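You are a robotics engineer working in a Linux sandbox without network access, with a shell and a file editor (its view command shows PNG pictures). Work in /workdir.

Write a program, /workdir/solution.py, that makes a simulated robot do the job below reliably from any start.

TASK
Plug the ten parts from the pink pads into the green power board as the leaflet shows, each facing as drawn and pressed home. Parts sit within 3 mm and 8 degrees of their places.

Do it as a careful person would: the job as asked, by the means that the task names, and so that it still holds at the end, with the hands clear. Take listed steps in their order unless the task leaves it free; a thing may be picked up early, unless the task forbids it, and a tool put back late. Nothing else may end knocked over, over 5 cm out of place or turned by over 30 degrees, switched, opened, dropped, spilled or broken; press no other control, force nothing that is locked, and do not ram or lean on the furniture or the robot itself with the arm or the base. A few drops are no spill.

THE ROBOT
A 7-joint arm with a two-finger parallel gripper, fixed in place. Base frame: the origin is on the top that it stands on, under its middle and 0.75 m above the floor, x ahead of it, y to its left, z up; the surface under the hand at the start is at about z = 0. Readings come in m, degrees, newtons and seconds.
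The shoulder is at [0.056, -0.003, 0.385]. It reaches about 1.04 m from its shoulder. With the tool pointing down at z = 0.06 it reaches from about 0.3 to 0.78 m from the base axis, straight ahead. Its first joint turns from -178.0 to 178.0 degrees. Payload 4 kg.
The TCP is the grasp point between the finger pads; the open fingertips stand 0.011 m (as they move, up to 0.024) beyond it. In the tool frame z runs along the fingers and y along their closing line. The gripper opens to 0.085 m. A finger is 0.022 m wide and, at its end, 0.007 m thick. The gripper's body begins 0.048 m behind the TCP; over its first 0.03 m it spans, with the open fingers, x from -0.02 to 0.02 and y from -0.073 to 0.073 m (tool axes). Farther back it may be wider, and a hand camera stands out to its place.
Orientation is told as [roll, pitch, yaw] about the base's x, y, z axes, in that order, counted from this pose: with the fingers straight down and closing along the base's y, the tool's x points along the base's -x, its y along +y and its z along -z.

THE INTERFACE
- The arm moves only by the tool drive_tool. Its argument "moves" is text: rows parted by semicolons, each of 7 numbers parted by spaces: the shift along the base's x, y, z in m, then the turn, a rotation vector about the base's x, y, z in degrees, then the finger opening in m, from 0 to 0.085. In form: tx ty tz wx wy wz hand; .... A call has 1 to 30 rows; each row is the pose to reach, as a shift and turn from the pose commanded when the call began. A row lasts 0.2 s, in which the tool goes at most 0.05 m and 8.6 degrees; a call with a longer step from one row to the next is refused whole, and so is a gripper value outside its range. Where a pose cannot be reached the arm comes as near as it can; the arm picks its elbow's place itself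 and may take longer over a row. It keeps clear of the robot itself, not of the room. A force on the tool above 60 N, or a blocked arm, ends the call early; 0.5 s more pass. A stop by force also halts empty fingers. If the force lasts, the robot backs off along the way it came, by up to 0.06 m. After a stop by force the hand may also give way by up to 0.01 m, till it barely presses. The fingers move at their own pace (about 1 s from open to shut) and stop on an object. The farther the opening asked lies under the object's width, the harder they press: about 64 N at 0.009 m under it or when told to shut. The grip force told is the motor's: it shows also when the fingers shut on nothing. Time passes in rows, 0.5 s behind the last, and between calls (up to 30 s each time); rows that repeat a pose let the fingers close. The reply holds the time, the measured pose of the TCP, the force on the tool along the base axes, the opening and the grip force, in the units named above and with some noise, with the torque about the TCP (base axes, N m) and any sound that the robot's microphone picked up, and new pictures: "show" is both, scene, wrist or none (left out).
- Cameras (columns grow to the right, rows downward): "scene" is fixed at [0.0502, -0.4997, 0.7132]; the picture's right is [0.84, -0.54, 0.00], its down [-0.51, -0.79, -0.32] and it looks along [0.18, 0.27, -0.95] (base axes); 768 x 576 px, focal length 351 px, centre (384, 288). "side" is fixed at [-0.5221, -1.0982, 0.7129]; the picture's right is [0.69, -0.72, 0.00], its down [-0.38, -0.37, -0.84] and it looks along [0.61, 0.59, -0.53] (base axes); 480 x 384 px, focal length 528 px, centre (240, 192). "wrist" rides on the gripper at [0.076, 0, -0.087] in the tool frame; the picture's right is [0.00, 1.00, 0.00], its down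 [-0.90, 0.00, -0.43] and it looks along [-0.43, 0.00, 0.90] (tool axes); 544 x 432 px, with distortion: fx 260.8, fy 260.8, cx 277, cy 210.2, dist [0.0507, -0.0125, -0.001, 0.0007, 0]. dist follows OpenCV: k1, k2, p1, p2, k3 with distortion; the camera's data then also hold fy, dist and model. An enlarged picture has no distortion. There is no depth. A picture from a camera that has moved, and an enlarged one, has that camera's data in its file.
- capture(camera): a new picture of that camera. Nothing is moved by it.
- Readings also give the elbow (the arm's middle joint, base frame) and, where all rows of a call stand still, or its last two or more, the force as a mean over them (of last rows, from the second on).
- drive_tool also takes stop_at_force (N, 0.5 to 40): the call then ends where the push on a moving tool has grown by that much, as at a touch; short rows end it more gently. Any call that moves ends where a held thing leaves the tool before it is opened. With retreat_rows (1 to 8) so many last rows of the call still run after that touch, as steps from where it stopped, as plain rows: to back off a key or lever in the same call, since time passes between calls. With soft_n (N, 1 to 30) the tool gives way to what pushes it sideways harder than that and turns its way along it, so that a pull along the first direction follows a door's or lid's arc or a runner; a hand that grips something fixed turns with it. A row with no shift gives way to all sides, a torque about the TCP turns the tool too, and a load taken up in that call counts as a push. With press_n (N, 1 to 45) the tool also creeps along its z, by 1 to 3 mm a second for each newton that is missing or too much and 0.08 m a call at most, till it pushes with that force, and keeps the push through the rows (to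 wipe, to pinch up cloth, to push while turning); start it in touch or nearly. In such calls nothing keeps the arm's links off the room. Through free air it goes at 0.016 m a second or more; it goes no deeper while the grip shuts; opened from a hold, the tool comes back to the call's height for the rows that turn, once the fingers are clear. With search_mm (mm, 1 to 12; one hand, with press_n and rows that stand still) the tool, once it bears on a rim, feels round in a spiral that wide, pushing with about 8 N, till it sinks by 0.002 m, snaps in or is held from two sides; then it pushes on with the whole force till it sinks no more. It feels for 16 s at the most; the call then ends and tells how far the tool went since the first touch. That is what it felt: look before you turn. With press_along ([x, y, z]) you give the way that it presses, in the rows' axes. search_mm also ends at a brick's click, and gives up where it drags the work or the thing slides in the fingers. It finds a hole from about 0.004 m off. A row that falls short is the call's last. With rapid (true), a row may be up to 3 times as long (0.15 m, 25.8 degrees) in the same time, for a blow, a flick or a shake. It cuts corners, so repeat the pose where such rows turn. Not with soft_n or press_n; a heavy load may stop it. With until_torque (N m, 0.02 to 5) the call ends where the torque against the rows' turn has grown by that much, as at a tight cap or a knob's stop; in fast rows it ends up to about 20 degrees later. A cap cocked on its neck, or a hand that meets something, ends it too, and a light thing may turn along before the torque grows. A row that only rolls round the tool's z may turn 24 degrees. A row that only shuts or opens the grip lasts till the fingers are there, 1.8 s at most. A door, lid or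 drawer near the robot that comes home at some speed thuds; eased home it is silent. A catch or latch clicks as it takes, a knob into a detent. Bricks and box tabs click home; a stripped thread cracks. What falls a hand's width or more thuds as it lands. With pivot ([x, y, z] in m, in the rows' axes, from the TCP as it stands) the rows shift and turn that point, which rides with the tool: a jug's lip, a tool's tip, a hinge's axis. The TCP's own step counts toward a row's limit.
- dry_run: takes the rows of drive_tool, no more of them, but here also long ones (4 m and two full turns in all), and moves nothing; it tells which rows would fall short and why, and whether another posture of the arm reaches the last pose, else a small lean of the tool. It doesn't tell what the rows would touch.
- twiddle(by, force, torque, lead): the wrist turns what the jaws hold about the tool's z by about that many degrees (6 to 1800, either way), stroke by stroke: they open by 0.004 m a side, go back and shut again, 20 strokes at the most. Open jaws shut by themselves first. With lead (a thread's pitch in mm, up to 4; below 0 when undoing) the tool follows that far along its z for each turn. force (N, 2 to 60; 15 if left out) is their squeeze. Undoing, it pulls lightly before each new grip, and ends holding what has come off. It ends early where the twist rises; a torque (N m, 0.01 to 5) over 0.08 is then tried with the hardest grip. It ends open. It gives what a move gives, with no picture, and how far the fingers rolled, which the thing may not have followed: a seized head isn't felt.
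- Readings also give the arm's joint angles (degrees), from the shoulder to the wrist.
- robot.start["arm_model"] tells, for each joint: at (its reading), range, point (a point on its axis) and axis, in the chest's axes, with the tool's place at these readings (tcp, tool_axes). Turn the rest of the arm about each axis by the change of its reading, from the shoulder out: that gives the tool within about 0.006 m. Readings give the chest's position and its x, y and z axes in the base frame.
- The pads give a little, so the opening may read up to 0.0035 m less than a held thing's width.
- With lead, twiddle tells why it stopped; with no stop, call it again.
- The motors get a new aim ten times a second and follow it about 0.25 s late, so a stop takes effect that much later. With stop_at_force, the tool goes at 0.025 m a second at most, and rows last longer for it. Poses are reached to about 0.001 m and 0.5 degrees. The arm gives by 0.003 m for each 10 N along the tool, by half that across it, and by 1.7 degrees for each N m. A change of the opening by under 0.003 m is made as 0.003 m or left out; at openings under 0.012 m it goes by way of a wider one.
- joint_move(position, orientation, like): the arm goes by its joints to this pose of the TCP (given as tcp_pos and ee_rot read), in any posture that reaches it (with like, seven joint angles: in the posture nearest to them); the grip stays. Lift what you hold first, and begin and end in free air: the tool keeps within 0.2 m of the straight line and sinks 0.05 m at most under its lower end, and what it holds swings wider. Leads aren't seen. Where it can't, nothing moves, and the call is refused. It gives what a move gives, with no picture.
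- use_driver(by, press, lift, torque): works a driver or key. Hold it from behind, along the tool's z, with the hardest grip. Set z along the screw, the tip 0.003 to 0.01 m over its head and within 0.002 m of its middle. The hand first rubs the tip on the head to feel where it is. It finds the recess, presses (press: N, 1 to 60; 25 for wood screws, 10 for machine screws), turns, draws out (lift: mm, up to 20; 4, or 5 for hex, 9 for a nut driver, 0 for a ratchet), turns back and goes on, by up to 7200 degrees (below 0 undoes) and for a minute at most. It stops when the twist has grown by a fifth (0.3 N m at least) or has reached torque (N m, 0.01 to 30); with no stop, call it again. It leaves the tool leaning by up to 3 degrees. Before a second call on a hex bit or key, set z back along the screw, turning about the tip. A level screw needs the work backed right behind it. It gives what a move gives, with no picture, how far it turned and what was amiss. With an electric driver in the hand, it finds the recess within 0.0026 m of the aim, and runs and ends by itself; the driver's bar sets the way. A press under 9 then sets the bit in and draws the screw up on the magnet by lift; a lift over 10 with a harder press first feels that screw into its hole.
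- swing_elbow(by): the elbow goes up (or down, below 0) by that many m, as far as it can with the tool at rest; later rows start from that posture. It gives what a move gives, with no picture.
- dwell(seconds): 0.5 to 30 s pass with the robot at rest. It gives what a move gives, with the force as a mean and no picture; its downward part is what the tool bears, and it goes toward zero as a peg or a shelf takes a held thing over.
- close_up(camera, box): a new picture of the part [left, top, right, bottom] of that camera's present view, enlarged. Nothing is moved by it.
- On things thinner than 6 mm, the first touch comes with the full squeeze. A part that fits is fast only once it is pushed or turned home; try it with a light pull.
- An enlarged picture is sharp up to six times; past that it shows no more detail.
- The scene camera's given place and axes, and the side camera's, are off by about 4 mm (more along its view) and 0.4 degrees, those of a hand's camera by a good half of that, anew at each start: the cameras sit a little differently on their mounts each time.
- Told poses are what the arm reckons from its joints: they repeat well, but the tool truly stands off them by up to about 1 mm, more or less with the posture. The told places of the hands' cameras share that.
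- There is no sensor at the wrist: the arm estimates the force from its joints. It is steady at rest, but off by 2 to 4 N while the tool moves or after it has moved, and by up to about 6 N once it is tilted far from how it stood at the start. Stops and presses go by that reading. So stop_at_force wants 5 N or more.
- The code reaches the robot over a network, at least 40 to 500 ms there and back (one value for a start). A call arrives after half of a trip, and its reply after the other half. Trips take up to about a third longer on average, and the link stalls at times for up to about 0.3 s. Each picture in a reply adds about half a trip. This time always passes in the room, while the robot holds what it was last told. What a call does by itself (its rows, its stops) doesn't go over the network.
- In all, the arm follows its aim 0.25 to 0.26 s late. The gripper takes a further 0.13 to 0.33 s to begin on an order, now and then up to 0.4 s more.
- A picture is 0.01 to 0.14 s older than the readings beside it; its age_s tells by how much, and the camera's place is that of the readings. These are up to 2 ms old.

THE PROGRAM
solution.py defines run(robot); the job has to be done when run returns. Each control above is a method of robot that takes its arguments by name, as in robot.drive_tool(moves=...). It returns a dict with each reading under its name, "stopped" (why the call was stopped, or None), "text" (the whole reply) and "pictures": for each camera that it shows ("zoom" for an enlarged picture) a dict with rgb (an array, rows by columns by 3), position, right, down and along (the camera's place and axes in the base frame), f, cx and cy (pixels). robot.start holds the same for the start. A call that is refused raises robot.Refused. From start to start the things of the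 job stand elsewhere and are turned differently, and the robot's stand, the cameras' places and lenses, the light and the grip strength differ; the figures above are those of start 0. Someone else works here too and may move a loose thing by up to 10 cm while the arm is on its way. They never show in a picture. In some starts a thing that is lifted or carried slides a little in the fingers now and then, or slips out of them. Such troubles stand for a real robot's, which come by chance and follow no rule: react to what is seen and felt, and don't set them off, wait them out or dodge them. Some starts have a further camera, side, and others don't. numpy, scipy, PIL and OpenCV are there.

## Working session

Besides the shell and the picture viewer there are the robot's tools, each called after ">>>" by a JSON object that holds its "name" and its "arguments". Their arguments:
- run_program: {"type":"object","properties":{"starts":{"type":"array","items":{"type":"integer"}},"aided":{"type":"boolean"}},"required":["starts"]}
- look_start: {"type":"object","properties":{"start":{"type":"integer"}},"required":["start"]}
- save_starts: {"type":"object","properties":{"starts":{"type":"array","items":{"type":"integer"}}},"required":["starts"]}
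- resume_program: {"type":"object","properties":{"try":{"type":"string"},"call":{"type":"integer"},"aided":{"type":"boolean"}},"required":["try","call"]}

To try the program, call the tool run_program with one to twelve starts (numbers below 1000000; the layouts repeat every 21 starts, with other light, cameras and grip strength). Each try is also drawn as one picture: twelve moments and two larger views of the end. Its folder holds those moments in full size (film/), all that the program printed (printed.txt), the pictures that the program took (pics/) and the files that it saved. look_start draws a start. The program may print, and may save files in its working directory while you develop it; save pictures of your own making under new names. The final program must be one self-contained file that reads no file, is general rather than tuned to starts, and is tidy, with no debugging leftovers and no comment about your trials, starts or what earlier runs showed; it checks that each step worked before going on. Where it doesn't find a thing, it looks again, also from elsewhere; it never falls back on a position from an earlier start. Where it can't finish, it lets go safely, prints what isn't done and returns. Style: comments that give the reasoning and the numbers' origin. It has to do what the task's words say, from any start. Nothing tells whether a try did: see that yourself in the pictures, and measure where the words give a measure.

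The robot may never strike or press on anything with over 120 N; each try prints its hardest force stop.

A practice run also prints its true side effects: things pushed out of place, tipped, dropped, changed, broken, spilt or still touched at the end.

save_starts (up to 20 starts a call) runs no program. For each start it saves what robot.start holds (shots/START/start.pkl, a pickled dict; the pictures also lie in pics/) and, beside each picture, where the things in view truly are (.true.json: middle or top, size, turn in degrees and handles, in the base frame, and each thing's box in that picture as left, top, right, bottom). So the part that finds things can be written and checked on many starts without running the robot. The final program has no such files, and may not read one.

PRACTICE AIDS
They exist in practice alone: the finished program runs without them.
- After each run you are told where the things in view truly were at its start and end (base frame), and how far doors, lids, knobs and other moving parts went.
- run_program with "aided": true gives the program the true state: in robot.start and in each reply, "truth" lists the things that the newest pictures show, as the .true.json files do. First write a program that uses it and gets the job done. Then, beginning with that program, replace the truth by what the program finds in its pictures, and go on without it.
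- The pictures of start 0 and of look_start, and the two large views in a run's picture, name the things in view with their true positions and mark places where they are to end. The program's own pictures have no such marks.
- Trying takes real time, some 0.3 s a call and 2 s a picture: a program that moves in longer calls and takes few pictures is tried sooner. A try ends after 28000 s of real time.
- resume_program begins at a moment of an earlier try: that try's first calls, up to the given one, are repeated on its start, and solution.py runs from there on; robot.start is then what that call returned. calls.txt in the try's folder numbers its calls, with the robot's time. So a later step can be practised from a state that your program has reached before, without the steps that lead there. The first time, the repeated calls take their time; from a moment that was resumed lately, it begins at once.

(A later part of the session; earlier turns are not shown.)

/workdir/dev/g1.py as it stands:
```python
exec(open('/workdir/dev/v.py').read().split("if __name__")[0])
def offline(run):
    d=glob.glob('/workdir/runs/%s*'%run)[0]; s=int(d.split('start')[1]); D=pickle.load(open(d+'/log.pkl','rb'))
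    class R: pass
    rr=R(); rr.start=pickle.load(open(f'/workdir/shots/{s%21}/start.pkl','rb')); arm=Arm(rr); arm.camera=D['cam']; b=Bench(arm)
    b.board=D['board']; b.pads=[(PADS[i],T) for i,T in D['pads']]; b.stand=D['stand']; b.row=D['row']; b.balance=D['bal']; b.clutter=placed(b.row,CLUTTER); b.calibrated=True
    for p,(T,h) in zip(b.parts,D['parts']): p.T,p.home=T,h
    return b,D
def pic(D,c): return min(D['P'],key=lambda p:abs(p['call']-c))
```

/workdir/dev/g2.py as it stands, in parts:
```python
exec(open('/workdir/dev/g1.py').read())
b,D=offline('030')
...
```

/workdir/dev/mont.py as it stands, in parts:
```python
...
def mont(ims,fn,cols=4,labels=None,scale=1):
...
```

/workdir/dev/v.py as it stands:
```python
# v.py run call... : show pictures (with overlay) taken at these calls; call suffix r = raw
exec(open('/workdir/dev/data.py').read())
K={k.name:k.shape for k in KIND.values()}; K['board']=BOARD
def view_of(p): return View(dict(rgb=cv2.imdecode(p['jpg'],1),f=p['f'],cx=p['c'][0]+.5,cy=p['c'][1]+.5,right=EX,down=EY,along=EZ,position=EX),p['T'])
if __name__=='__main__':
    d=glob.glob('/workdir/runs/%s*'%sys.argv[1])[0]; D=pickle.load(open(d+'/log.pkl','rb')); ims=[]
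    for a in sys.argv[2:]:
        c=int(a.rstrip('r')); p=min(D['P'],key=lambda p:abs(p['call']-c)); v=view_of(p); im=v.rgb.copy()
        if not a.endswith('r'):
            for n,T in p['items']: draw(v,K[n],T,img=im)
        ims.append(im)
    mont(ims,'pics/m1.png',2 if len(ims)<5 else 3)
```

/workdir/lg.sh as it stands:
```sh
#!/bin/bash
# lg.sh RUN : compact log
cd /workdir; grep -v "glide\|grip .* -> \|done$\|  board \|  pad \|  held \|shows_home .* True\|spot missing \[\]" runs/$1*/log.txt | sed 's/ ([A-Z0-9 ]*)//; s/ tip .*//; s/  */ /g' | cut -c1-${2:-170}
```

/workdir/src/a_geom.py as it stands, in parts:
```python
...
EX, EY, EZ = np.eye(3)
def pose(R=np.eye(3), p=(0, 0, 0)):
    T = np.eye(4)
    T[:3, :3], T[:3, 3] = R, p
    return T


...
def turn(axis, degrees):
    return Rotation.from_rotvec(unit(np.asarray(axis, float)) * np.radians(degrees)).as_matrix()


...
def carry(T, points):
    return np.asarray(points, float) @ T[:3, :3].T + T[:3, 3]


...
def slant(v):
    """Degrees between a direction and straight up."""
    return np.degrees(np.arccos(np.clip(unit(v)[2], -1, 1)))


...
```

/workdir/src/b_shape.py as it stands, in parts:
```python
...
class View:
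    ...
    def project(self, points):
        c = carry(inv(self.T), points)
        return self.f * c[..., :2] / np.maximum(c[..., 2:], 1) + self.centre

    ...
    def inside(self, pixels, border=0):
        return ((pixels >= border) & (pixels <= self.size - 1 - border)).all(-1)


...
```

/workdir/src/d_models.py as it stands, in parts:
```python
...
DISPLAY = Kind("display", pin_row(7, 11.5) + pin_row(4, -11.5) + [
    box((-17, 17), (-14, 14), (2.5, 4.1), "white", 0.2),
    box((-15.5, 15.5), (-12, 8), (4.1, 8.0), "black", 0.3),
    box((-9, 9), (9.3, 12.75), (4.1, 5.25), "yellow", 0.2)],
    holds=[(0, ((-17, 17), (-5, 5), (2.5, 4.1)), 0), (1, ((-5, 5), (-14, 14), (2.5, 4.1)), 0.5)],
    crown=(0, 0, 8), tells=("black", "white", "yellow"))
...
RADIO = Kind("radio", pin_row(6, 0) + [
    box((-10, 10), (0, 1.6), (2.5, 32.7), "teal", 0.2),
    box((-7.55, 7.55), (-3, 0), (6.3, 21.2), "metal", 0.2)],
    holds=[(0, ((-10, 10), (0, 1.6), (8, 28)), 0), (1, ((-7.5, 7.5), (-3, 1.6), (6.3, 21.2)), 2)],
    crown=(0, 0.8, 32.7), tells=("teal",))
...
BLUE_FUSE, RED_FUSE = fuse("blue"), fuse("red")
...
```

>>> {"name": "run_program", "arguments": {"starts": [1,0]}}

```text
start 1: the program ran to its end; ended at 2065 s after 1279 calls; force stops 0; side effects: none; picture: runs/038_start1/film.png
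truly, at the start (base frame, m): power board middle [0.34, -0.269, 0.016], turned -45.0 degrees; controller module middle [0.197, -0.06, 0.018], turned -45.0 degrees; display module middle [0.288, -0.119, 0.012], turned -156.0 degrees; driver module middle [0.153, -0.092, 0.022], turned 45.0 degrees; driver module middle [0.209, -0.186, 0.014], turned -94.0 degrees; radio module middle [0.144, -0.16, 0.03], turned -45.0 degrees; relay middle [0.581, -0.383, 0.01], turned 32.0 degrees; relay middle [0.553, -0.418, 0.025], turned 45.0 degrees; red blade fuse middle [0.515, -0.457, 0.02], turned -45.0 degrees; blue blade fuse middle [0.416, -0.37, 0.002], turned 54.0 degrees; terminal plug middle [0.47, -0.532, 0.01], turned 1.0 degrees; lamp circuit board middle [0.456, -0.138, 0.011], turned -54.0 degrees; brass wool middle [0.509, -0.042, 0.022], slid to -0.0 (shut 0.0, open 0.012); pin header offcut middle [0.533, -0.123, 0.001], turned 55.0 degrees; pin header offcut middle [0.534, -0.147, 0.001], turned -15.0 degrees; brass tip cleaner middle [0.509, -0.042, 0.015], turned -45.0 degrees
truly, at the end (base frame, m): power board middle [0.305, -0.235, 0.016], turned -46.0 degrees; controller module middle [0.283, -0.169, 0.032], turned -47.0 degrees; display module middle [0.242, -0.21, 0.032], turned -46.0 degrees; driver module middle [0.323, -0.207, 0.035], turned -46.0 degrees; driver module middle [0.279, -0.249, 0.035], turned -45.0 degrees; radio module middle [0.359, -0.23, 0.044], turned -46.0 degrees; relay middle [0.33, -0.258, 0.039], turned -47.0 degrees; relay middle [0.299, -0.287, 0.039], turned -47.0 degrees; red blade fuse middle [0.389, -0.263, 0.034], turned 134.0 degrees; blue blade fuse middle [0.502, -0.41, 0.016], turned 135.0 degrees;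 terminal plug middle [0.33, -0.319, 0.035], turned -47.0 degrees; pin header offcut middle [0.38, -0.13, 0.001], turned -65.0 degrees; lamp circuit board middle [0.456, -0.138, 0.011], turned -54.0 degrees; solder reel middle [0.382, -0.078, 0.011], turned -45.0 degrees; relay pad middle [0.488, -0.424, 0.009], turned -45.0 degrees; pliers middle [0.559, -0.265, 0.008], turned -28.0 degrees
truly, parts that move: brass wool slides from 0 (shut) to 12 (open) mm: -0 at the start, -0 to -0 on the way, -0 at the end; soldering station switch turns from -10 (shut) to 10 (open) degrees: -10 at the start, -10 to -10 on the way, -10 at the end; temperature dial turns from -120 (shut) to 120 (open) degrees: -120 at the start, -120 to -120 on the way, -120 at the end; rover switch turns from -10 (shut) to 10 (open) degrees: -10 at the start, -10 to -10 on the way, -10 at the end; fume extractor switch turns from -10 (shut) to 10 (open) degrees: -10 at the start, -10 to -10 on the way, -10 at the end
the driver (DRIVE B) does not show in the fingers as it should; looking again
the driver (DRIVE B) is nowhere in sight
the part slipped out of the fingers; looking again
the blue fuse (15 A) is nowhere in sight
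Not plugged in: blue fuse (15 A)
[1, 1, 1, 1, 1, 1, 1, 0, 1, 1] 2643 s real

start 0: the program ran to its end; ended at 2316 s after 1395 calls; force stops 0; side effects: none; picture: runs/038_start0/film.png
truly, at the start (base frame, m): power board middle [0.026, -0.425, 0.016], turned -94.0 degrees; controller module middle [0.083, -0.174, 0.018], turned -93.0 degrees; display module middle [0.075, -0.248, 0.018], turned -3.0 degrees; driver module middle [0.029, -0.162, 0.022], turned -3.0 degrees; driver module middle [0.019, -0.245, 0.022], turned -93.0 degrees; radio module middle [-0.028, -0.201, 0.03], turned -93.0 degrees; relay middle [0.04, -0.597, 0.025], turned -4.0 degrees; relay middle [0.091, -0.685, 0.025], turned -4.0 degrees; red blade fuse middle [0.037, -0.681, 0.02], turned -94.0 degrees; blue blade fuse middle [0.125, -0.659, 0.008], turned 47.0 degrees; terminal plug middle [0.027, -0.63, 0.013], turned -9.0 degrees; fume extractor switch middle [0.52, -0.495, 0.149], turned to -10.0 degrees (shut -10.0, open 10.0); brass wool middle [0.33, -0.39, 0.022], slid to -0.0 (shut 0.0, open 0.012); soldering iron middle [0.404, -0.31, 0.036], turned 0.0 degrees; brass tip cleaner middle [0.33, -0.39, 0.015], turned -90.0 degrees; extractor rotor middle [0.513, -0.45, 0.074], turned to 0.0 degrees (shut 0.0, open 360.0)
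truly, at the end (base frame, m): power board middle [0.026, -0.425, 0.016], turned -94.0 degrees; controller module middle [0.065, -0.645, 0.013], turned 86.0 degrees; display module middle [0.002, -0.362, 0.032], turned -94.0 degrees; driver module middle [-0.001, -0.416, 0.035], turned -94.0 degrees; driver module middle [0.058, -0.42, 0.035], turned -94.0 degrees; radio module middle [0.066, -0.462, 0.044], turned -93.0 degrees; relay middle [-0.016, -0.457, 0.039], turned -94.0 degrees; relay middle [0.026, -0.459, 0.039], turned -94.0 degrees; red blade fuse middle [0.063, -0.506, 0.034], turned 86.0 degrees; blue blade fuse middle [0.025, -0.504, 0.034], turned 86.0 degrees; terminal plug middle [-0.019, -0.501, 0.036], turned -93.0 degrees; relay pad middle [0.045, -0.644, 0.009], turned -94.0 degrees; lamp circuit board middle [0.225, -0.42, 0.011], turned -99.0 degrees; pliers middle [0.208, -0.583, 0.008], turned -73.0 degrees; solder reel middle [0.215, -0.325, 0.011], turned -90.0 degrees; module pad middle [0.03, -0.203, 0.011], turned -93.0 degrees
truly, parts that move: fume extractor switch turns from -10 (shut) to 10 (open) degrees: -10 at the start, -10 to -10 on the way, -10 at the end; brass wool slides from 0 (shut) to 12 (open) mm: -0 at the start, -0 to -0 on the way, -0 at the end; extractor rotor turns from 0 (shut) to 360 (open) degrees: 0 at the start, 0 to 0 on the way, 0 at the end
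the fingers did not close on the controller (MCU) as they should; looking again
the controller (MCU) is no longer in the fingers; looking again
the fingers met something over the controller (MCU); looking again
the fingers did not close on the blue fuse (15 A) as they should; looking again
Not plugged in: controller (MCU)
[0, 1, 1, 1, 1, 1, 1, 1, 1, 1] 2918 s real
```

```bash
cd /workdir
./lg.sh 038_start1 150 | sed 's/ dir / /; s/inspect/i/; s/terminal //' | head -75
```

```text
[22] board [339.1,-268.4,22.0] -45.3
[32] spot missing ['driver']
[38] i controller True 0.89/0.82 [197.6,-60.8,17.1]
[39] PLAN controller at [197.6,-60.8,17.1] tilt0 w45.7 bite6.0 ax0 lean 30/30 camup
[70] PUSH controller (0.3,0.1)6.0@1 4.4@3 3.6@7 2.2@10 (0.0,0.2)-0.3@10 SNAP
[80] i display True 0.75/0.81 [286.8,-119.1,11.0]
[81] PLAN display at [286.8,-119.1,11.0] tilt41 w28.0 bite6.2 ax1 lean 26/15 camup
[110] PUSH display (0.1,-0.2)6.4@2 5.4@6 4.9@11 4.8@16 4.4@21 2.9@24 (-0.0,-0.4)-0.3@22 SNAP
[121] i driver True 0.75/0.80 [152.7,-92.0,18.1]
[122] PLAN driver at [152.7,-92.0,18.1] tilt0 w11.0 bite6.2 ax0 lean 30/30 camup
[170] PUSH driver (-0.7,0.5)6.7@3 6.0@7 4.3@9 3.8@14 (0.4,0.4)1.0@13 SNAP
[192] board [338.8,-268.0,22.0] -45.2
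[208] i driver True 0.59/0.73 [213.1,-186.3,14.9]
[209] PLAN driver at [213.1,-186.3,14.9] tilt101 TWO w20.4 bite4.7 ax0 lean 19/19 camup
[237] i driver True 0.82/0.75 [197.5,-111.9,15.3]
[238] PLAN driver at [197.5,-111.9,15.3] tilt101 w11.0 bite4.2 ax0 lean 56/45 camdn
[271] PUSH driver (0.3,0.4)5.9@1 5.0@5 4.0@8 3.1@12 2.1@15 1.5@19 1.0@24 0.6@28 -0.4@32 -0.9@36 -1.2@41 -1.5@46 -1.9@51 no 51
[272] !! watch_part Unseen the driver does not show in the fingers as it should
[272] !! insert Unseen the driver does not show in the fingers as it should
[273] !! travel Slipped the part slipped out of the fingers
[273] !! put_down Slipped the part slipped out of the fingers
[275] recovered
[292] board [303.4,-234.1,22.0] -46.4
[303] spot missing ['driver']
[308] spot missing ['driver']
[313] spot missing ['driver']
[318] spot missing ['driver']
[327] spot missing ['driver']
[335] spot missing ['driver']
[340] spot missing ['driver']
[346] spot missing ['driver']
[352] spot missing ['driver']
[357] spot missing ['driver']
[363] spot missing ['driver']
[369] i radio True 0.64/0.74 [134.1,-143.8,18.2]
[370] PLAN radio at [134.1,-143.8,18.2] tilt5 w4.6 bite10.8 ax1 lean 16/15 camup
[404] PUSH radio (-0.3,-0.8)6.6@3 6.2@8 4.9@11 (-0.3,-0.8)2.1@10 SNAP
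[418] i relay True 0.82/0.81 [575.7,-376.4,10.2]
[419] PLAN relay at [575.7,-376.4,10.2] tilt90 TWO w21.7 bite6.4 ax0 lean 18/5 camdn
[449] i relay True 0.84/0.76 [509.6,-401.3,13.7]
[450] PLAN relay at [509.6,-401.3,13.7] tilt91 w21.7 bite7.2 ax0 lean 56/35 camdn
[480] PUSH relay (-0.3,-0.5)8.2@2 6.9@4 6.4@9 6.0@14 5.7@19 4.4@22 3.7@26 (-0.2,-0.7)-0.4@22 SNAP
[492] i relay True 0.38/0.78 [552.5,-418.5,16.8]
[493] PLAN relay at [552.5,-418.5,16.8] tilt0 w21.7 bite10.6 ax0 lean 5/5 camdn
[524] PUSH relay (0.1,-0.7)7.5@-0 6.4@3 5.4@7 4.9@11 3.6@14 3.1@19 (-0.3,-0.8)-1.1@14 SNAP
[534] i blue fuse True 0.73/0.84 [412.5,-367.5,2.3]
[535] PLAN blue fuse at [412.5,-367.5,2.3] tilt88 TWO w19.1 bite2.8 ax0 lean 23/21 camdn
[550] !! travel Slipped the part slipped out of the fingers
[550] !! put_down Slipped the part slipped out of the fingers
[550] recovered
[567] board [303.9,-235.0,22.0] -46.5
[577] spot missing ['driver', 'blue fuse (15 A)']
[582] spot missing ['driver', 'blue fuse (15 A)']
[587] spot missing ['driver', 'blue fuse (15 A)']
[592] spot missing ['driver', 'blue fuse (15 A)']
[600] spot missing ['driver', 'blue fuse (15 A)']
[609] i blue fuse False 0.13/0.27 [482.4,-163.5,14.2]
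[609] spot missing ['blue fuse']
[614] spot missing ['blue fuse']
[620] spot missing ['blue fuse']
[626] spot missing ['blue fuse']
[631] spot missing ['blue fuse']
[637] spot missing ['blue fuse']
[643] i red fuse True 0.81/0.74 [514.1,-456.4,17.2]
[644] PLAN red fuse at [514.1,-456.4,17.2] tilt0 w5.2 bite7.9 ax1 lean 5/5 camdn
[679] PUSH red fuse (0.4,0.1)6.7@2 5.7@6 5.4@11 5.4@17 5.4@23 4.4@26 4.5@32 2.7@34 2.6@40 (0.4,-0.2)-1.6@35 SNAP
[689] i plug True 0.77/0.81 [468.9,-527.9,9.4]
[690] PLAN plug at [468.9,-527.9,9.4] tilt90 TWO w20.8 bite5.9 ax0 lean 19/5 camup
[726] i plug True 0.83/0.87 [504.8,-406.1,12.8]
[727] PLAN plug at [504.8,-406.1,12.8] tilt90 w20.8 bite6.5 ax0 lean 55/35 camdn
[760] PUSH plug (0.3,-0.6)6.8@1 5.7@4 5.1@8 4.5@12 3.5@16 3.1@21 (0.3,-0.5)0.0@19 SNAP
[774] board [303.9,-234.6,22.0] -46.5
[782] i driver True 0.48/0.79 [278.4,-248.6,31.1]
[799] PUSH driver (0.8,-0.1)-0.5@10 -0.6@16 -0.7@21 -0.8@27 -0.8@33 -0.9@39 -0.9@45 -1.0@51 no 51
[806] i driver True 0.48/0.80 [278.6,-249.0,30.7]
```

```bash
cd /workdir && ./lg.sh 038_start0 140 | sed 's/ dir / /; s/inspect/i/; s/terminal //' | grep -v "SNAP" | grep "contr\|!!\|recov\|blue" | head -48; python dev/v.py 038_start1 272 577r 586r 587r
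```

```text
[35] i controller True 1.00/0.82 [82.4,-174.2,16.7]
[36] PLAN controller at [82.4,-174.2,16.7] tilt0 TWO w18.0 bite2.2 ax1 lean 15/15 camup
[78] i controller True 0.92/0.79 [65.3,-641.5,11.7]
[79] PLAN controller at [65.3,-641.5,11.7] tilt0 w18.0 bite2.0 ax1 lean 0/0 camdn
[97] !! pick Mishap the fingers did not close on the controller as they should
[99] recovered
[127] i controller True 0.95/0.83 [66.0,-641.7,11.9]
[128] PLAN controller at [66.0,-641.7,11.9] tilt0 w18.0 bite2.0 ax1 lean 0/0 camdn
[146] !! watch_part Slipped the controller is no longer in the fingers
[146] !! insert Slipped the controller is no longer in the fingers
[148] !! travel Slipped the part slipped out of the fingers
[148] !! put_down Slipped the part slipped out of the fingers
[150] recovered
[181] i controller True 0.75/0.77 [39.1,-577.2,15.4]
[182] PLAN controller at [39.1,-577.2,15.4] tilt99 TWO w45.7 bite1.9 ax0 lean 26/55 camup
[221] i controller True 0.76/0.73 [-4.0,-589.8,13.1]
[222] PLAN controller at [-4.0,-589.8,13.1] tilt178 TWO w45.7 bite2.9 ax0 lean 2/2 camdn
[228] !! pick Mishap the fingers met something over the controller
[230] recovered
[258] i controller True 0.75/0.69 [-3.6,-589.5,13.2]
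[259] PLAN controller at [-3.6,-589.5,13.2] tilt178 TWO w18.0 bite4.6 ax1 lean 13/13 camup
[286] i controller True 0.70/0.74 [48.9,-204.1,13.5]
[287] PLAN controller at [48.9,-204.1,13.5] tilt178 TWO w18.0 bite5.0 ax1 lean 8/8 camup
[316] i controller True 0.71/0.71 [49.3,-204.1,13.4]
[317] PLAN controller at [49.3,-204.1,13.4] tilt178 TWO w18.0 bite5.0 ax1 lean 8/8 camup
[698] i blue fuse True 0.87/0.87 [124.0,-659.2,8.2]
[699] PLAN blue fuse at [124.0,-659.2,8.2] tilt106 TWO w19.1 bite2.6 ax0 lean 13/19 camup
[709] !! pick Mishap the fingers did not close on the blue fuse as they should
[711] recovered
[736] spot missing ['blue fuse']
[742] i blue fuse False -0.88/0.10 [127.7,-653.2,0.2]
[754] i blue fuse True 0.71/0.88 [171.1,-685.2,2.0]
[754] PLAN blue fuse at [171.1,-685.2,2.0] tilt88 TWO w19.1 bite3.1 ax0 lean 3/1 camdn
[784] i blue fuse True 0.79/0.88 [71.0,-645.1,7.9]
[785] PLAN blue fuse at [71.0,-645.1,7.9] tilt87 w19.1 bite2.5 ax0 lean 52/35 camdn
[957] i controller True 0.70/0.71 [50.0,-203.2,13.5]
[958] PLAN controller at [50.0,-203.2,13.5] tilt178 TWO w18.0 bite5.0 ax1 lean 8/8 camup
[993] i controller True 0.62/0.75 [64.7,-643.6,13.2]
[994] PLAN controller at [64.7,-643.6,13.2] tilt178 TWO w45.7 bite2.9 ax0 lean 2/2 camup
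[1022] i controller True 0.70/0.77 [64.7,-643.9,13.5]
[1023] PLAN controller at [64.7,-643.9,13.5] tilt178 TWO w45.7 bite3.2 ax0 lean 2/2 camup
[1051] i controller True 0.71/0.77 [64.8,-643.7,12.9]
[1052] PLAN controller at [64.8,-643.7,12.9] tilt178 TWO w45.7 bite2.6 ax0 lean 2/2 camup
[1077] i controller True 0.73/0.77 [65.3,-643.7,13.2]
[1078] PLAN controller at [65.3,-643.7,13.2] tilt178 TWO w45.7 bite2.9 ax0 lean 2/2 camup
[1100] i controller True 0.70/0.76 [65.1,-643.8,13.5]
[1101] PLAN controller at [65.1,-643.8,13.5] tilt178 TWO w45.7 bite3.2 ax0 lean 2/2 camup
[1123] i controller True 0.75/0.77 [65.3,-643.7,13.3]
```

View /workdir/pics/m1.png

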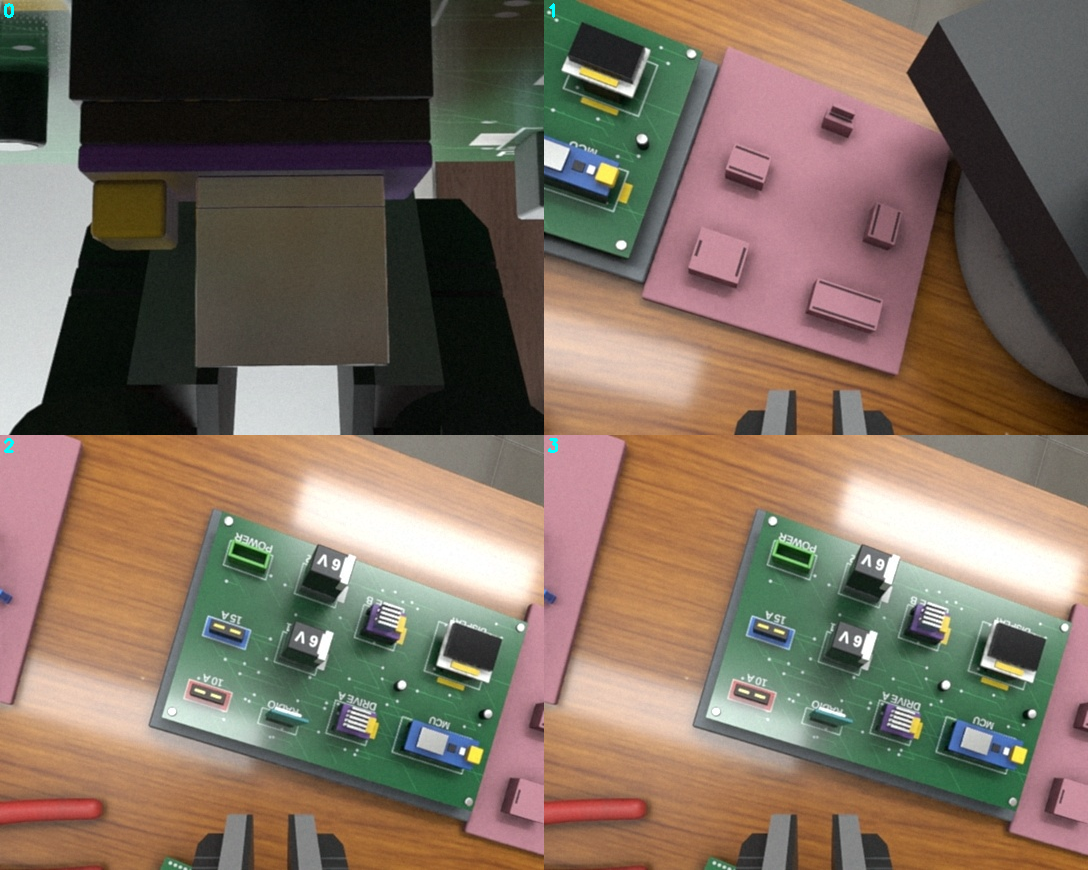

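```bash
cd /workdir
python - <<'E'
exec(open('/workdir/dev/g1.py').read())
b,D=offline('038_start1'); t=np.array([502,-410,16.]); ims=[]
for p in D['P']:
    v=view_of(p)
    if 568<p['call']<640 and v.inside(v.project(t),30) and np.linalg.norm(v.T[:3,3]-t)<360:
        x,y=v.project(t).astype(int); ims.append(cv2.resize(v.rgb[y-30:y+30,x-30:x+30],(240,240),interpolation=cv2.INTER_CUBIC)); print(p['call'],end=' ')
mont(ims[:6],'pics/m1.png',6)
for k in dict.fromkeys(KIND.values()):
    print('\n',k.name,k.body.round(1),end=' ')
    for plane in np.unique(ConvexHull(k.shape.corners).equations.round(4),axis=0):
        down=plane[:3]; R=turn(np.cross(down,-EZ)+1e-6*EX,slant(-down)); o=[]
        for c in(k.body,k.shape.middle):
            T=pose(R,-(R@c)*[1,1,0]-plane[3]*EZ); P=carry(T,k.shape.corners); f=ConvexHull(P[P[:,2]<.05,:2],qhull_options='QJ'); o.append(np.degrees(np.arctan(-f.equations[:,2].max()/carry(T,c)[2])))
        if max(o)>6 and down[1]>-.01 and k is not RED_FUSE or k in(RADIO,DISPLAY) and max(o)>6: print('%s:%.0f/%.0f'%(str(down.round(1)+0).replace(' ',''),*o),end=' ')
E
```

```text
569 572 579 589 592 611 614 
 controller [-0.5  0.   3.6] [0.0.-1.]:40/49 [0.0.1.]:53/39 
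 display [ 0.  -0.8  4.8] [0.-1.-0.2]:5/16 [0.0.-1.]:29/41 [0.0.1.]:70/49 [0.1.-0.2]:6/16 
 driver [0.1 0.  5.5] [-1.0.0.1]:7/7 [-0.80.0.7]:28/24 [0.0.-1.]:30/33 [0.0.1.]:21/19 [0.1.0.2]:21/14 [1.0.0.2]:22/16 
 radio [ 0.  -0.1 15.1] [0.-1.0.]:65/72 [0.1.0.]:80/77 
 relay [-0.7  0.  12.3] [-1.0.0.]:36/34 [0.0.-1.]:8/10 [0.0.1.]:33/25 [0.1.0.]:18/-4 [1.0.0.]:33/34 
 red fuse [0.  0.  6.2] 
 blue fuse [0.  0.  6.2] [-1.0.0.]:14/13 [0.0.1.]:22/15 [0.1.-0.1]:59/54 [1.0.0.]:14/13 
 terminal plug [0.  0.  5.7] [-1.0.0.]:29/21 [0.0.-1.]:13/15 [0.0.1.]:35/30 [0.1.0.]:41/32 [1.0.0.]:29/21 
```

```bash
cd /workdir && wc -l src/* && cat src/j_job.py
```

```text
   79 src/a_geom.py
   65 src/a_space.py
  229 src/b_shape.py
  160 src/d_models.py
  284 src/e_arm.py
  203 src/f_sight.py
   53 src/g_plane.py
  287 src/h_bench.py
  132 src/i_plan.py
  347 src/j_job.py
 1839 total
# ----------------------------------------------------------------------------
# The job
# ----------------------------------------------------------------------------

TOUCH = 7.0  # N; the force reading is off by up to 4 N while the tool moves
HARDEST = 48.0  # N; push fits take 45 at the most, and the robot stops by itself at 60
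STIFFNESS = 2.5  # N for each mm that the tool is sent into something hard
ROUNDS = 8  # of looking and acting for one part, before the next has its turn


class Job:
    """held is the pose, in the tool's axes, of the part in the grasp; gripped is where it last came to sit."""

    def __init__(self, robot):
        self.arm = Arm(robot)
        self.bench = Bench(self.arm)
        self.part = self.grasp = self.held = self.gripped = None

    def load(self):
        return solids() if self.held is None else placed(self.held, self.part.kind.solids)

    def in_view(self):
        """The shapes that hide things from the hand camera: the fingers and what they hold."""
        fingers = Shape([box(*spans, "black") for spans in finger_spans(self.arm.gap)], pitch=10)
        return [(fingers, self.arm.T)] + ([] if self.held is None else [(self.part.kind.shape, self.arm.T @ self.held)])

    def hover(self, tool):
        q = hover_posture(self.bench, tool, self.arm.q)
        if q is None:
            raise Mishap("the place is out of reach")
        self.arm.travel(q, self.bench.obstacles(), self.load())

    def lower(self, way, pace=1.0):
        """Move on slowly by that vector; tells whether nothing was touched."""
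        return self.arm.glide(shift(way) @ self.arm.aim, pace, stop_at_force=TOUCH)

    def rise(self, way):
        """Start slowly, since pins may still be in their holes."""
        self.arm.glide(shift(10 * unit(way)) @ self.arm.T, 3)
        self.arm.glide(shift(way - 10 * unit(way)) @ self.arm.aim, 10)

    def let_go(self):
        self.part.T, self.held = self.arm.T @ self.held, None
        self.arm.grip(self.grasp.opening)
        self.rise(HOVER * way_out(self.arm.T))

    def pick(self, grasp):
        arm, part, kind = self.arm, self.part, self.part.kind
        arm.grip(grasp.opening)
        self.hover(part.T @ grasp.G)
        # A last look shows that the part is still there, and takes out this posture's own error.
        view = arm.look(carry(part.T, kind.shape.middle), 3 * kind.radius)
        T, share = fit(kind.shape, part.T, [view], (1.5, 1, 0.6), (part.T, trust((0.5, 0.5, 0.2), 1)),
                       self.bench.shapes(part) + self.in_view())
        if share < 0.4:
            raise Mishap(f"the {part.name} is not where it was")
        tool, out = T @ grasp.G, way_out(T @ grasp.G)
        reached = arm.glide(shift(18 * out) @ tool, 5, stop_at_force=TOUCH)
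        if reached:
            arm.settle(shift(18 * out) @ tool)
            reached = self.lower(-18 * out, 1.5) or (arm.T[:3, 3] - tool[:3, 3]) @ out < 1.2
        if not reached:
            self.rise(HOVER * out)
            raise Mishap(f"the fingers met something over the {part.name}")
        if not arm.stopped:
            arm.settle(tool, [out])
        arm.grip(grasp.closing)
        # The fingers centre the part and square it to their faces; only the rest of their miss remains.
        miss = difference(inv(tool) @ arm.T, np.eye(4)) * [1, 0, 1, 0, 1, 0]
        self.held = self.gripped = inv(grasp.G @ nudged(np.eye(4), miss))
        self.grasp, part.T = grasp, None
        if not self.holding():
            self.let_go()
            raise Mishap(f"the fingers did not close on the {part.name} as they should")
        self.draw_out()

    def draw_out(self):
        """Lift the part. Pins that lean in a seat or a socket jam there and take the light pad or board along."""
        arm, bench, T = self.arm, self.bench, self.arm.T @ self.held
        holes = [(pad.shape, where, seat) for pad, where in bench.pads for _, seat in pad.seats]
        holes += [(BOARD, bench.board, socket.home) for socket in SOCKETS]
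        shape, where, hole = min(holes, key=lambda h: np.linalg.norm((h[1] @ h[2] - T)[:3, 3]))
        if np.linalg.norm((where @ hole - T)[:3, 3]) > 6 or slant(T[:3, 2]) > 12:
            return self.rise((HOVER + 10) * EZ)
        pins, upright = carry(T, -3 * EZ), turn(np.cross(T[:3, 2], EZ), slant(T[:3, 2]))
        start, aside = arm.T, np.cross(where[:3, 3] - pins, EZ)
        for lean in (0, 2, -2, 4, -4):
            arm.glide(shift(pins) @ pose(turn(aside, lean) @ upright) @ shift(-pins) @ start, 2)
            arm.glide(shift(15 * EZ) @ arm.aim, 1.5)
            view = arm.look(pins, 220)
            now, _ = max((fit(shape, S, [view], (4, 2, 1), (S, trust(3, 3)), self.in_view())
                          for S in (where, shift(12 * EZ) @ where)), key=lambda found: found[1])
            if carry(now @ inv(where), pins)[2] - pins[2] < 5:
                return self.rise((HOVER - 5) * EZ)
        arm.glide(start, 2)
        self.let_go()
        raise Mishap(f"the {self.part.name} sticks where it is")

    def holding(self):
        """The pads give by up to 3.5 mm."""
        return self.arm.squeeze > 5 and max(self.grasp.width - 3.8, 1) < self.arm.gap < self.grasp.width + 1.5

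    def watch_part(self, pushed=False):
        """Measure how the part sits in the fingers now.

        One picture tells its distance to 1 mm only, so each fit is tied to a way in which the part can have
        got there: it stayed, it slid along the fingers, or a push drove it up or tipped it between the pads.
        """
        arm, kind = self.arm, self.part.kind
        if not self.holding():
            raise Slipped(f"the {self.part.name} is no longer in the fingers")
        T, fingers = arm.T @ self.gripped, self.in_view()[:1]
        middle = carry(T, kind.shape.middle)
        view = arm.look(middle, 3 * kind.radius + 10)
        evidence = [Evidence(view, self.bench.balance, middle, kind.radius + 5, fingers)]
        _, y, z = arm.T[:3, :3].T
        patch = carry(arm.T, (fingertip(arm.gap) - self.grasp.bite / 2) * EZ)
        slide, lift = np.r_[z, 0, 0, 0], np.r_[way_out(arm.T), 0, 0, 0]
        tip = np.radians(np.r_[np.cross(y, T[:3, 3] - patch), y])
        sight = unit(middle - view.T[:3, 3])
        scatter = np.diag([0.4] * 3 + [np.radians(0.6)] * 3) - 0.35 * np.outer(*[np.r_[sight, 0, 0, 0]] * 2)

        def tried(step, *ways):
            spread, S = np.vstack([scatter, *ways]), nudged(T, step)
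            return Sighting(kind, evidence, S, fingers, (S, np.linalg.inv(spread.T @ spread)))

        def merit(found):
            step = difference(found.T @ shift(kind.body), T @ shift(kind.body))
            return found.share + 0.3 * found.match - 0.01 * np.linalg.norm(step[:3]) - 0.3 * np.linalg.norm(step[3:])

        stayed = tried(np.zeros(6), *[lift, 3 * tip] * pushed)
        others = [tried(mm * slide, 1.5 * slide, 3 * tip) for mm in np.arange(0, self.grasp.bite + 2.5, 2.5)]
        others += [tried(mm * lift + degrees * tip, 1.5 * lift, 4 * tip)
                   for mm in (0, 2.5, 5) for degrees in (-20, -10, 0, 10, 20) if pushed]
        found = max(stayed, *others, key=lambda found: merit(found) + 0.05 * (found is stayed))
        if found.share < 0.35:
            raise Unseen(f"the {self.part.name} does not show in the fingers as it should")
        self.held = inv(arm.T) @ found.T
        if pushed or found is not stayed:
            self.gripped = self.held

    def watch_board(self):
        """Measure the board around the socket from where the hand is; it is loose and may have moved."""
        bench = self.bench
        view = self.arm.look(carry(bench.board, self.part.socket.home[:3, 3]), 190)
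        level = levelled(bench.board, PCB_TOP)
        others = self.in_view() + [(kind.shape, T) for kind, T in bench.placed_parts(None)]
        for reaches in ((2, 1.2, 0.6), (8, 5, 3, 1.5, 0.6)):
            T, share = fit(BOARD, level, [view], reaches, (level, LEVEL), others)
            if share > 0.35:
                return bench.move_board(T)
        raise Moved("the board is not where it was")

    def height(self):
        """How far the held part is above home."""
        return self.bench.off_home(self.part, self.arm.T @ self.held)[0][2]

    def push(self, lowest):
        """Push down in steps of 6 N until the part snaps in or the tool is at its lowest; tells the force.

        The mouths of the holes are about 2 mm deep. Held pins that are not 1 mm in at 20 N stand on the
        rim, and those that are not through at 32 N are wedged; more force would only turn the part in the fingers.
        """
        arm, force = self.arm, 0
        arm.snapped = False
        while not (arm.snapped or force > HARDEST or arm.T[2, 3] < lowest):
            if not arm.glide(shift(-2.4 * EZ) @ arm.aim, 1.2):
                break
            force = STIFFNESS * (arm.T[2, 3] - arm.aim[2, 3])
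            if self.held is not None and force > np.interp(self.part.kind.plug_length - self.height(),
                                                           (-2, -1, 0.8, 1, 2, 2.4), (8, 18, 18, 30, 32, HARDEST)):
                break
        arm.glide(shift((arm.T[2, 3] - arm.aim[2, 3]) * EZ) @ arm.aim, 3)
        self.part.snapped = arm.snapped
        return force

    def insert(self, facing):
        """Bring the held part's pins into the socket, push it home and let go."""
        arm, bench, part, length = self.arm, self.bench, self.part, self.part.kind.plug_length

        def tool(height=0.0):
            return shift(height * EZ) @ bench.board @ part.socket.home @ facing @ inv(self.held)

        self.watch_part()
        self.hover(tool())
        self.watch_board()
        self.watch_part()
        arm.glide(tool(length + 8), 6)
        # The holes catch pins that are up to 0.8 mm off. One camera tells least well how far things
        # are, so after a miss try nearer and farther first.
        for along, across in ((0, 0), (0, 0), (0.8, 0), (-0.8, 0), (0, 0.8), (0, -0.8), (1.6, 0), (-1.6, 0)):
            self.watch_board()
            self.watch_part()
            if clearance(placed(tool(), hand(self.grasp.width)), bench.things())[0] < 0:
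                raise Mishap(f"the {part.name} has slid too far in the fingers")
            sight = unit((arm.T[:3, :3] @ (CAMERA[:3, 3] - 24 * EZ)) * [1, 1, 0])
            over, force = shift(along * sight + across * np.cross(EZ, sight)) @ tool(length + 1.8), 0
            if arm.glide(over, 2.4, stop_at_force=TOUCH):
                arm.settle(over, point=carry(self.held, -length * EZ))
                force = self.push(tool(-3)[2, 3])
            if not part.snapped:
                self.watch_part(pushed=True)
            # Half way in, it is more than the grip can push and is left to be pressed. If a light pull
            # does not free it, it is fast already.
            if (part.snapped or force > 25 and 1.5 < self.height() < length - 2.4
                    or not arm.glide(shift((length + 8 - self.height()) * EZ) @ arm.T, 2, stop_at_force=TOUCH + 3)):
                return self.let_go()
        raise Mishap(f"the pins of the {part.name} do not find the socket")

    def press(self):
        """Press a part that stands in its socket home with the closed fingertips."""
        arm, bench, part = self.arm, self.bench, self.part
        options = []
        for yaw in (90, 270, 0, 180):  # the seam between the fingers had better cross the part's long top edges
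            R = turn(EZ, yaw) @ TOOL_DOWN
            G = part.socket.home @ pose(R, part.kind.crown + fingertip(0) * EZ)
            if clearance(placed(bench.board @ G, hand(0)), bench.things(part))[0] > MARGIN:
                options.append((arm.joints.best(bench.board @ G, arm.q)[1] + 2 * (yaw % 180 == 0), G))
        if not options:
            raise Mishap(f"the fingers find no room on the {part.name}")
        G = min(options, key=lambda option: option[0])[1]
        # A part that leans has the pins of its high end on the rim; a drag towards its low end frees them.
        drag = 3 * unit(part.T[:3, 2] * [1, 1, 0]) * (slant(part.T[:3, 2]) > 3)
        arm.grip(0)
        self.hover(bench.board @ G)
        self.watch_board()
        arm.settle(shift(18 * EZ) @ bench.board @ G)
        self.lower(-18 * EZ)
        arm.glide(shift(drag - 2 * EZ) @ arm.aim, 1)
        self.push((bench.board @ G)[2, 3] - 3)
        self.rise(HOVER * EZ)

    def put_down(self, place):
        self.hover(place @ inv(self.held))
        with contextlib.suppress(Unseen):
            self.watch_part()
        self.arm.settle(shift(8 * EZ) @ place @ inv(self.held))
        self.lower(-12 * EZ)
        self.let_go()

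    def set_aside(self):
        """Put the held part on a pad, in a way that it stays lying if the grasp allows."""
        bench, kind = self.bench, self.part.kind
        for rest in [*resting_poses(kind), shift(kind.plug_length * EZ)]:
            for place in free_places(bench, self.part, rest):
                tool = place @ inv(self.held)
                if (slant(-tool[:3, 2]) < STEEPEST and clearance(placed(tool, self.grasp.solids), bench.obstacles())[0] > 0
                        and hover_posture(bench, tool) is not None):
                    return self.put_down(place)
        raise Mishap(f"there is no place for the {self.part.name}")

    def recover(self):
        """Free the hand and get it clear, whatever went wrong."""
        arm = self.arm
        arm.aim = arm.T
        for way in (self.set_aside, lambda: (self.lower(-arm.T[2, 3] * EZ, 5), self.let_go())):
            # Fingers that stand where they were sent have nothing between them.
            if self.held is not None and arm.gap > self.grasp.closing + 1:
                with contextlib.suppress(Mishap):
                    way()
        if self.held is not None:
            self.part.last, self.held = arm.T[:3, 3], None
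        with contextlib.suppress(Mishap):
            if arm.T[2, 3] < 110:
                self.rise(HOVER * way_out(arm.T))

    def carry_in(self):
        """Take the part from where it is seen to its socket, or to where it is better to grasp."""
        bench, part = self.bench, self.part
        grasp, goal, direct = plan(bench, part)
        facing = inv(bench.board @ part.socket.home) @ goal
        self.pick(grasp)
        if not direct:
            return self.put_down(goal)
        try:
            self.insert(facing)
        except Moved:
            self.rise(HOVER * EZ)
            bench.find_board(bench.overviews((-80, 80), self.load()), self.load())
            self.insert(facing)

    def plug_in(self, part):
        """Work on a part until it is home. Each round begins by looking where it is and how it lies."""
        bench, self.part, presses = self.bench, part, 0
        for _ in range(ROUNDS):
            try:
                bench.locate(part)
                tips, lean, twist = bench.off_home(part, part.T)
                if np.linalg.norm(tips) < 1.5 and lean < 5 and twist < 5 and (part.snapped or presses):
                    part.home = True
                    return
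                if np.linalg.norm(tips[:2]) < 2.5 and tips[2] < part.kind.plug_length + 3 and lean < 25 and twist < 10 and presses < 2:
                    presses += 1
                    self.press()
                else:
                    presses, part.snapped = 0, False
                    self.carry_in()
                if part.snapped:
                    self.watch_board()
                    part.home = bench.shows_home(part, [self.arm.look(part.T[:3, 3], 4 * part.kind.radius)])
                    if part.home:
                        return
            except Lost as mishap:
                return print(mishap)
            except Mishap as mishap:
                print(f"{mishap}; looking again")
                self.recover()
                bench.doubt = True

    def check(self):
        """Look the whole board over from two sides; a part that does not show at home is open again."""
        bench = self.bench
        bench.find_board(bench.overviews((-80, 80)))
        views = bench.views(bench.board[:3, 3], 230, 240, 2)
        for part in bench.parts:
            if part.home and not bench.shows_home(part, views):
                part.T, part.home = bench.board @ part.socket.home, False

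    def work(self):
        bench = self.bench
        for attempt in range(3):
            try:
                bench.survey()
                break
            except Mishap as mishap:
                print(f"{mishap}; looking again")
                bench.row = None
        else:
            return
        for _ in range(3):
            for part in bench.parts:
                if not part.home:
                    self.plug_in(part)
            with contextlib.suppress(Mishap):
                self.check()
            if all(part.home for part in bench.parts):
                return


def run(robot):
    job = Job(robot)
    try:
        job.work()
    finally:
        job.recover()
    missing = [part.name for part in job.bench.parts if not part.home]
    print("Not plugged in: " + ", ".join(missing) if missing else "All ten parts are plugged in.")
```

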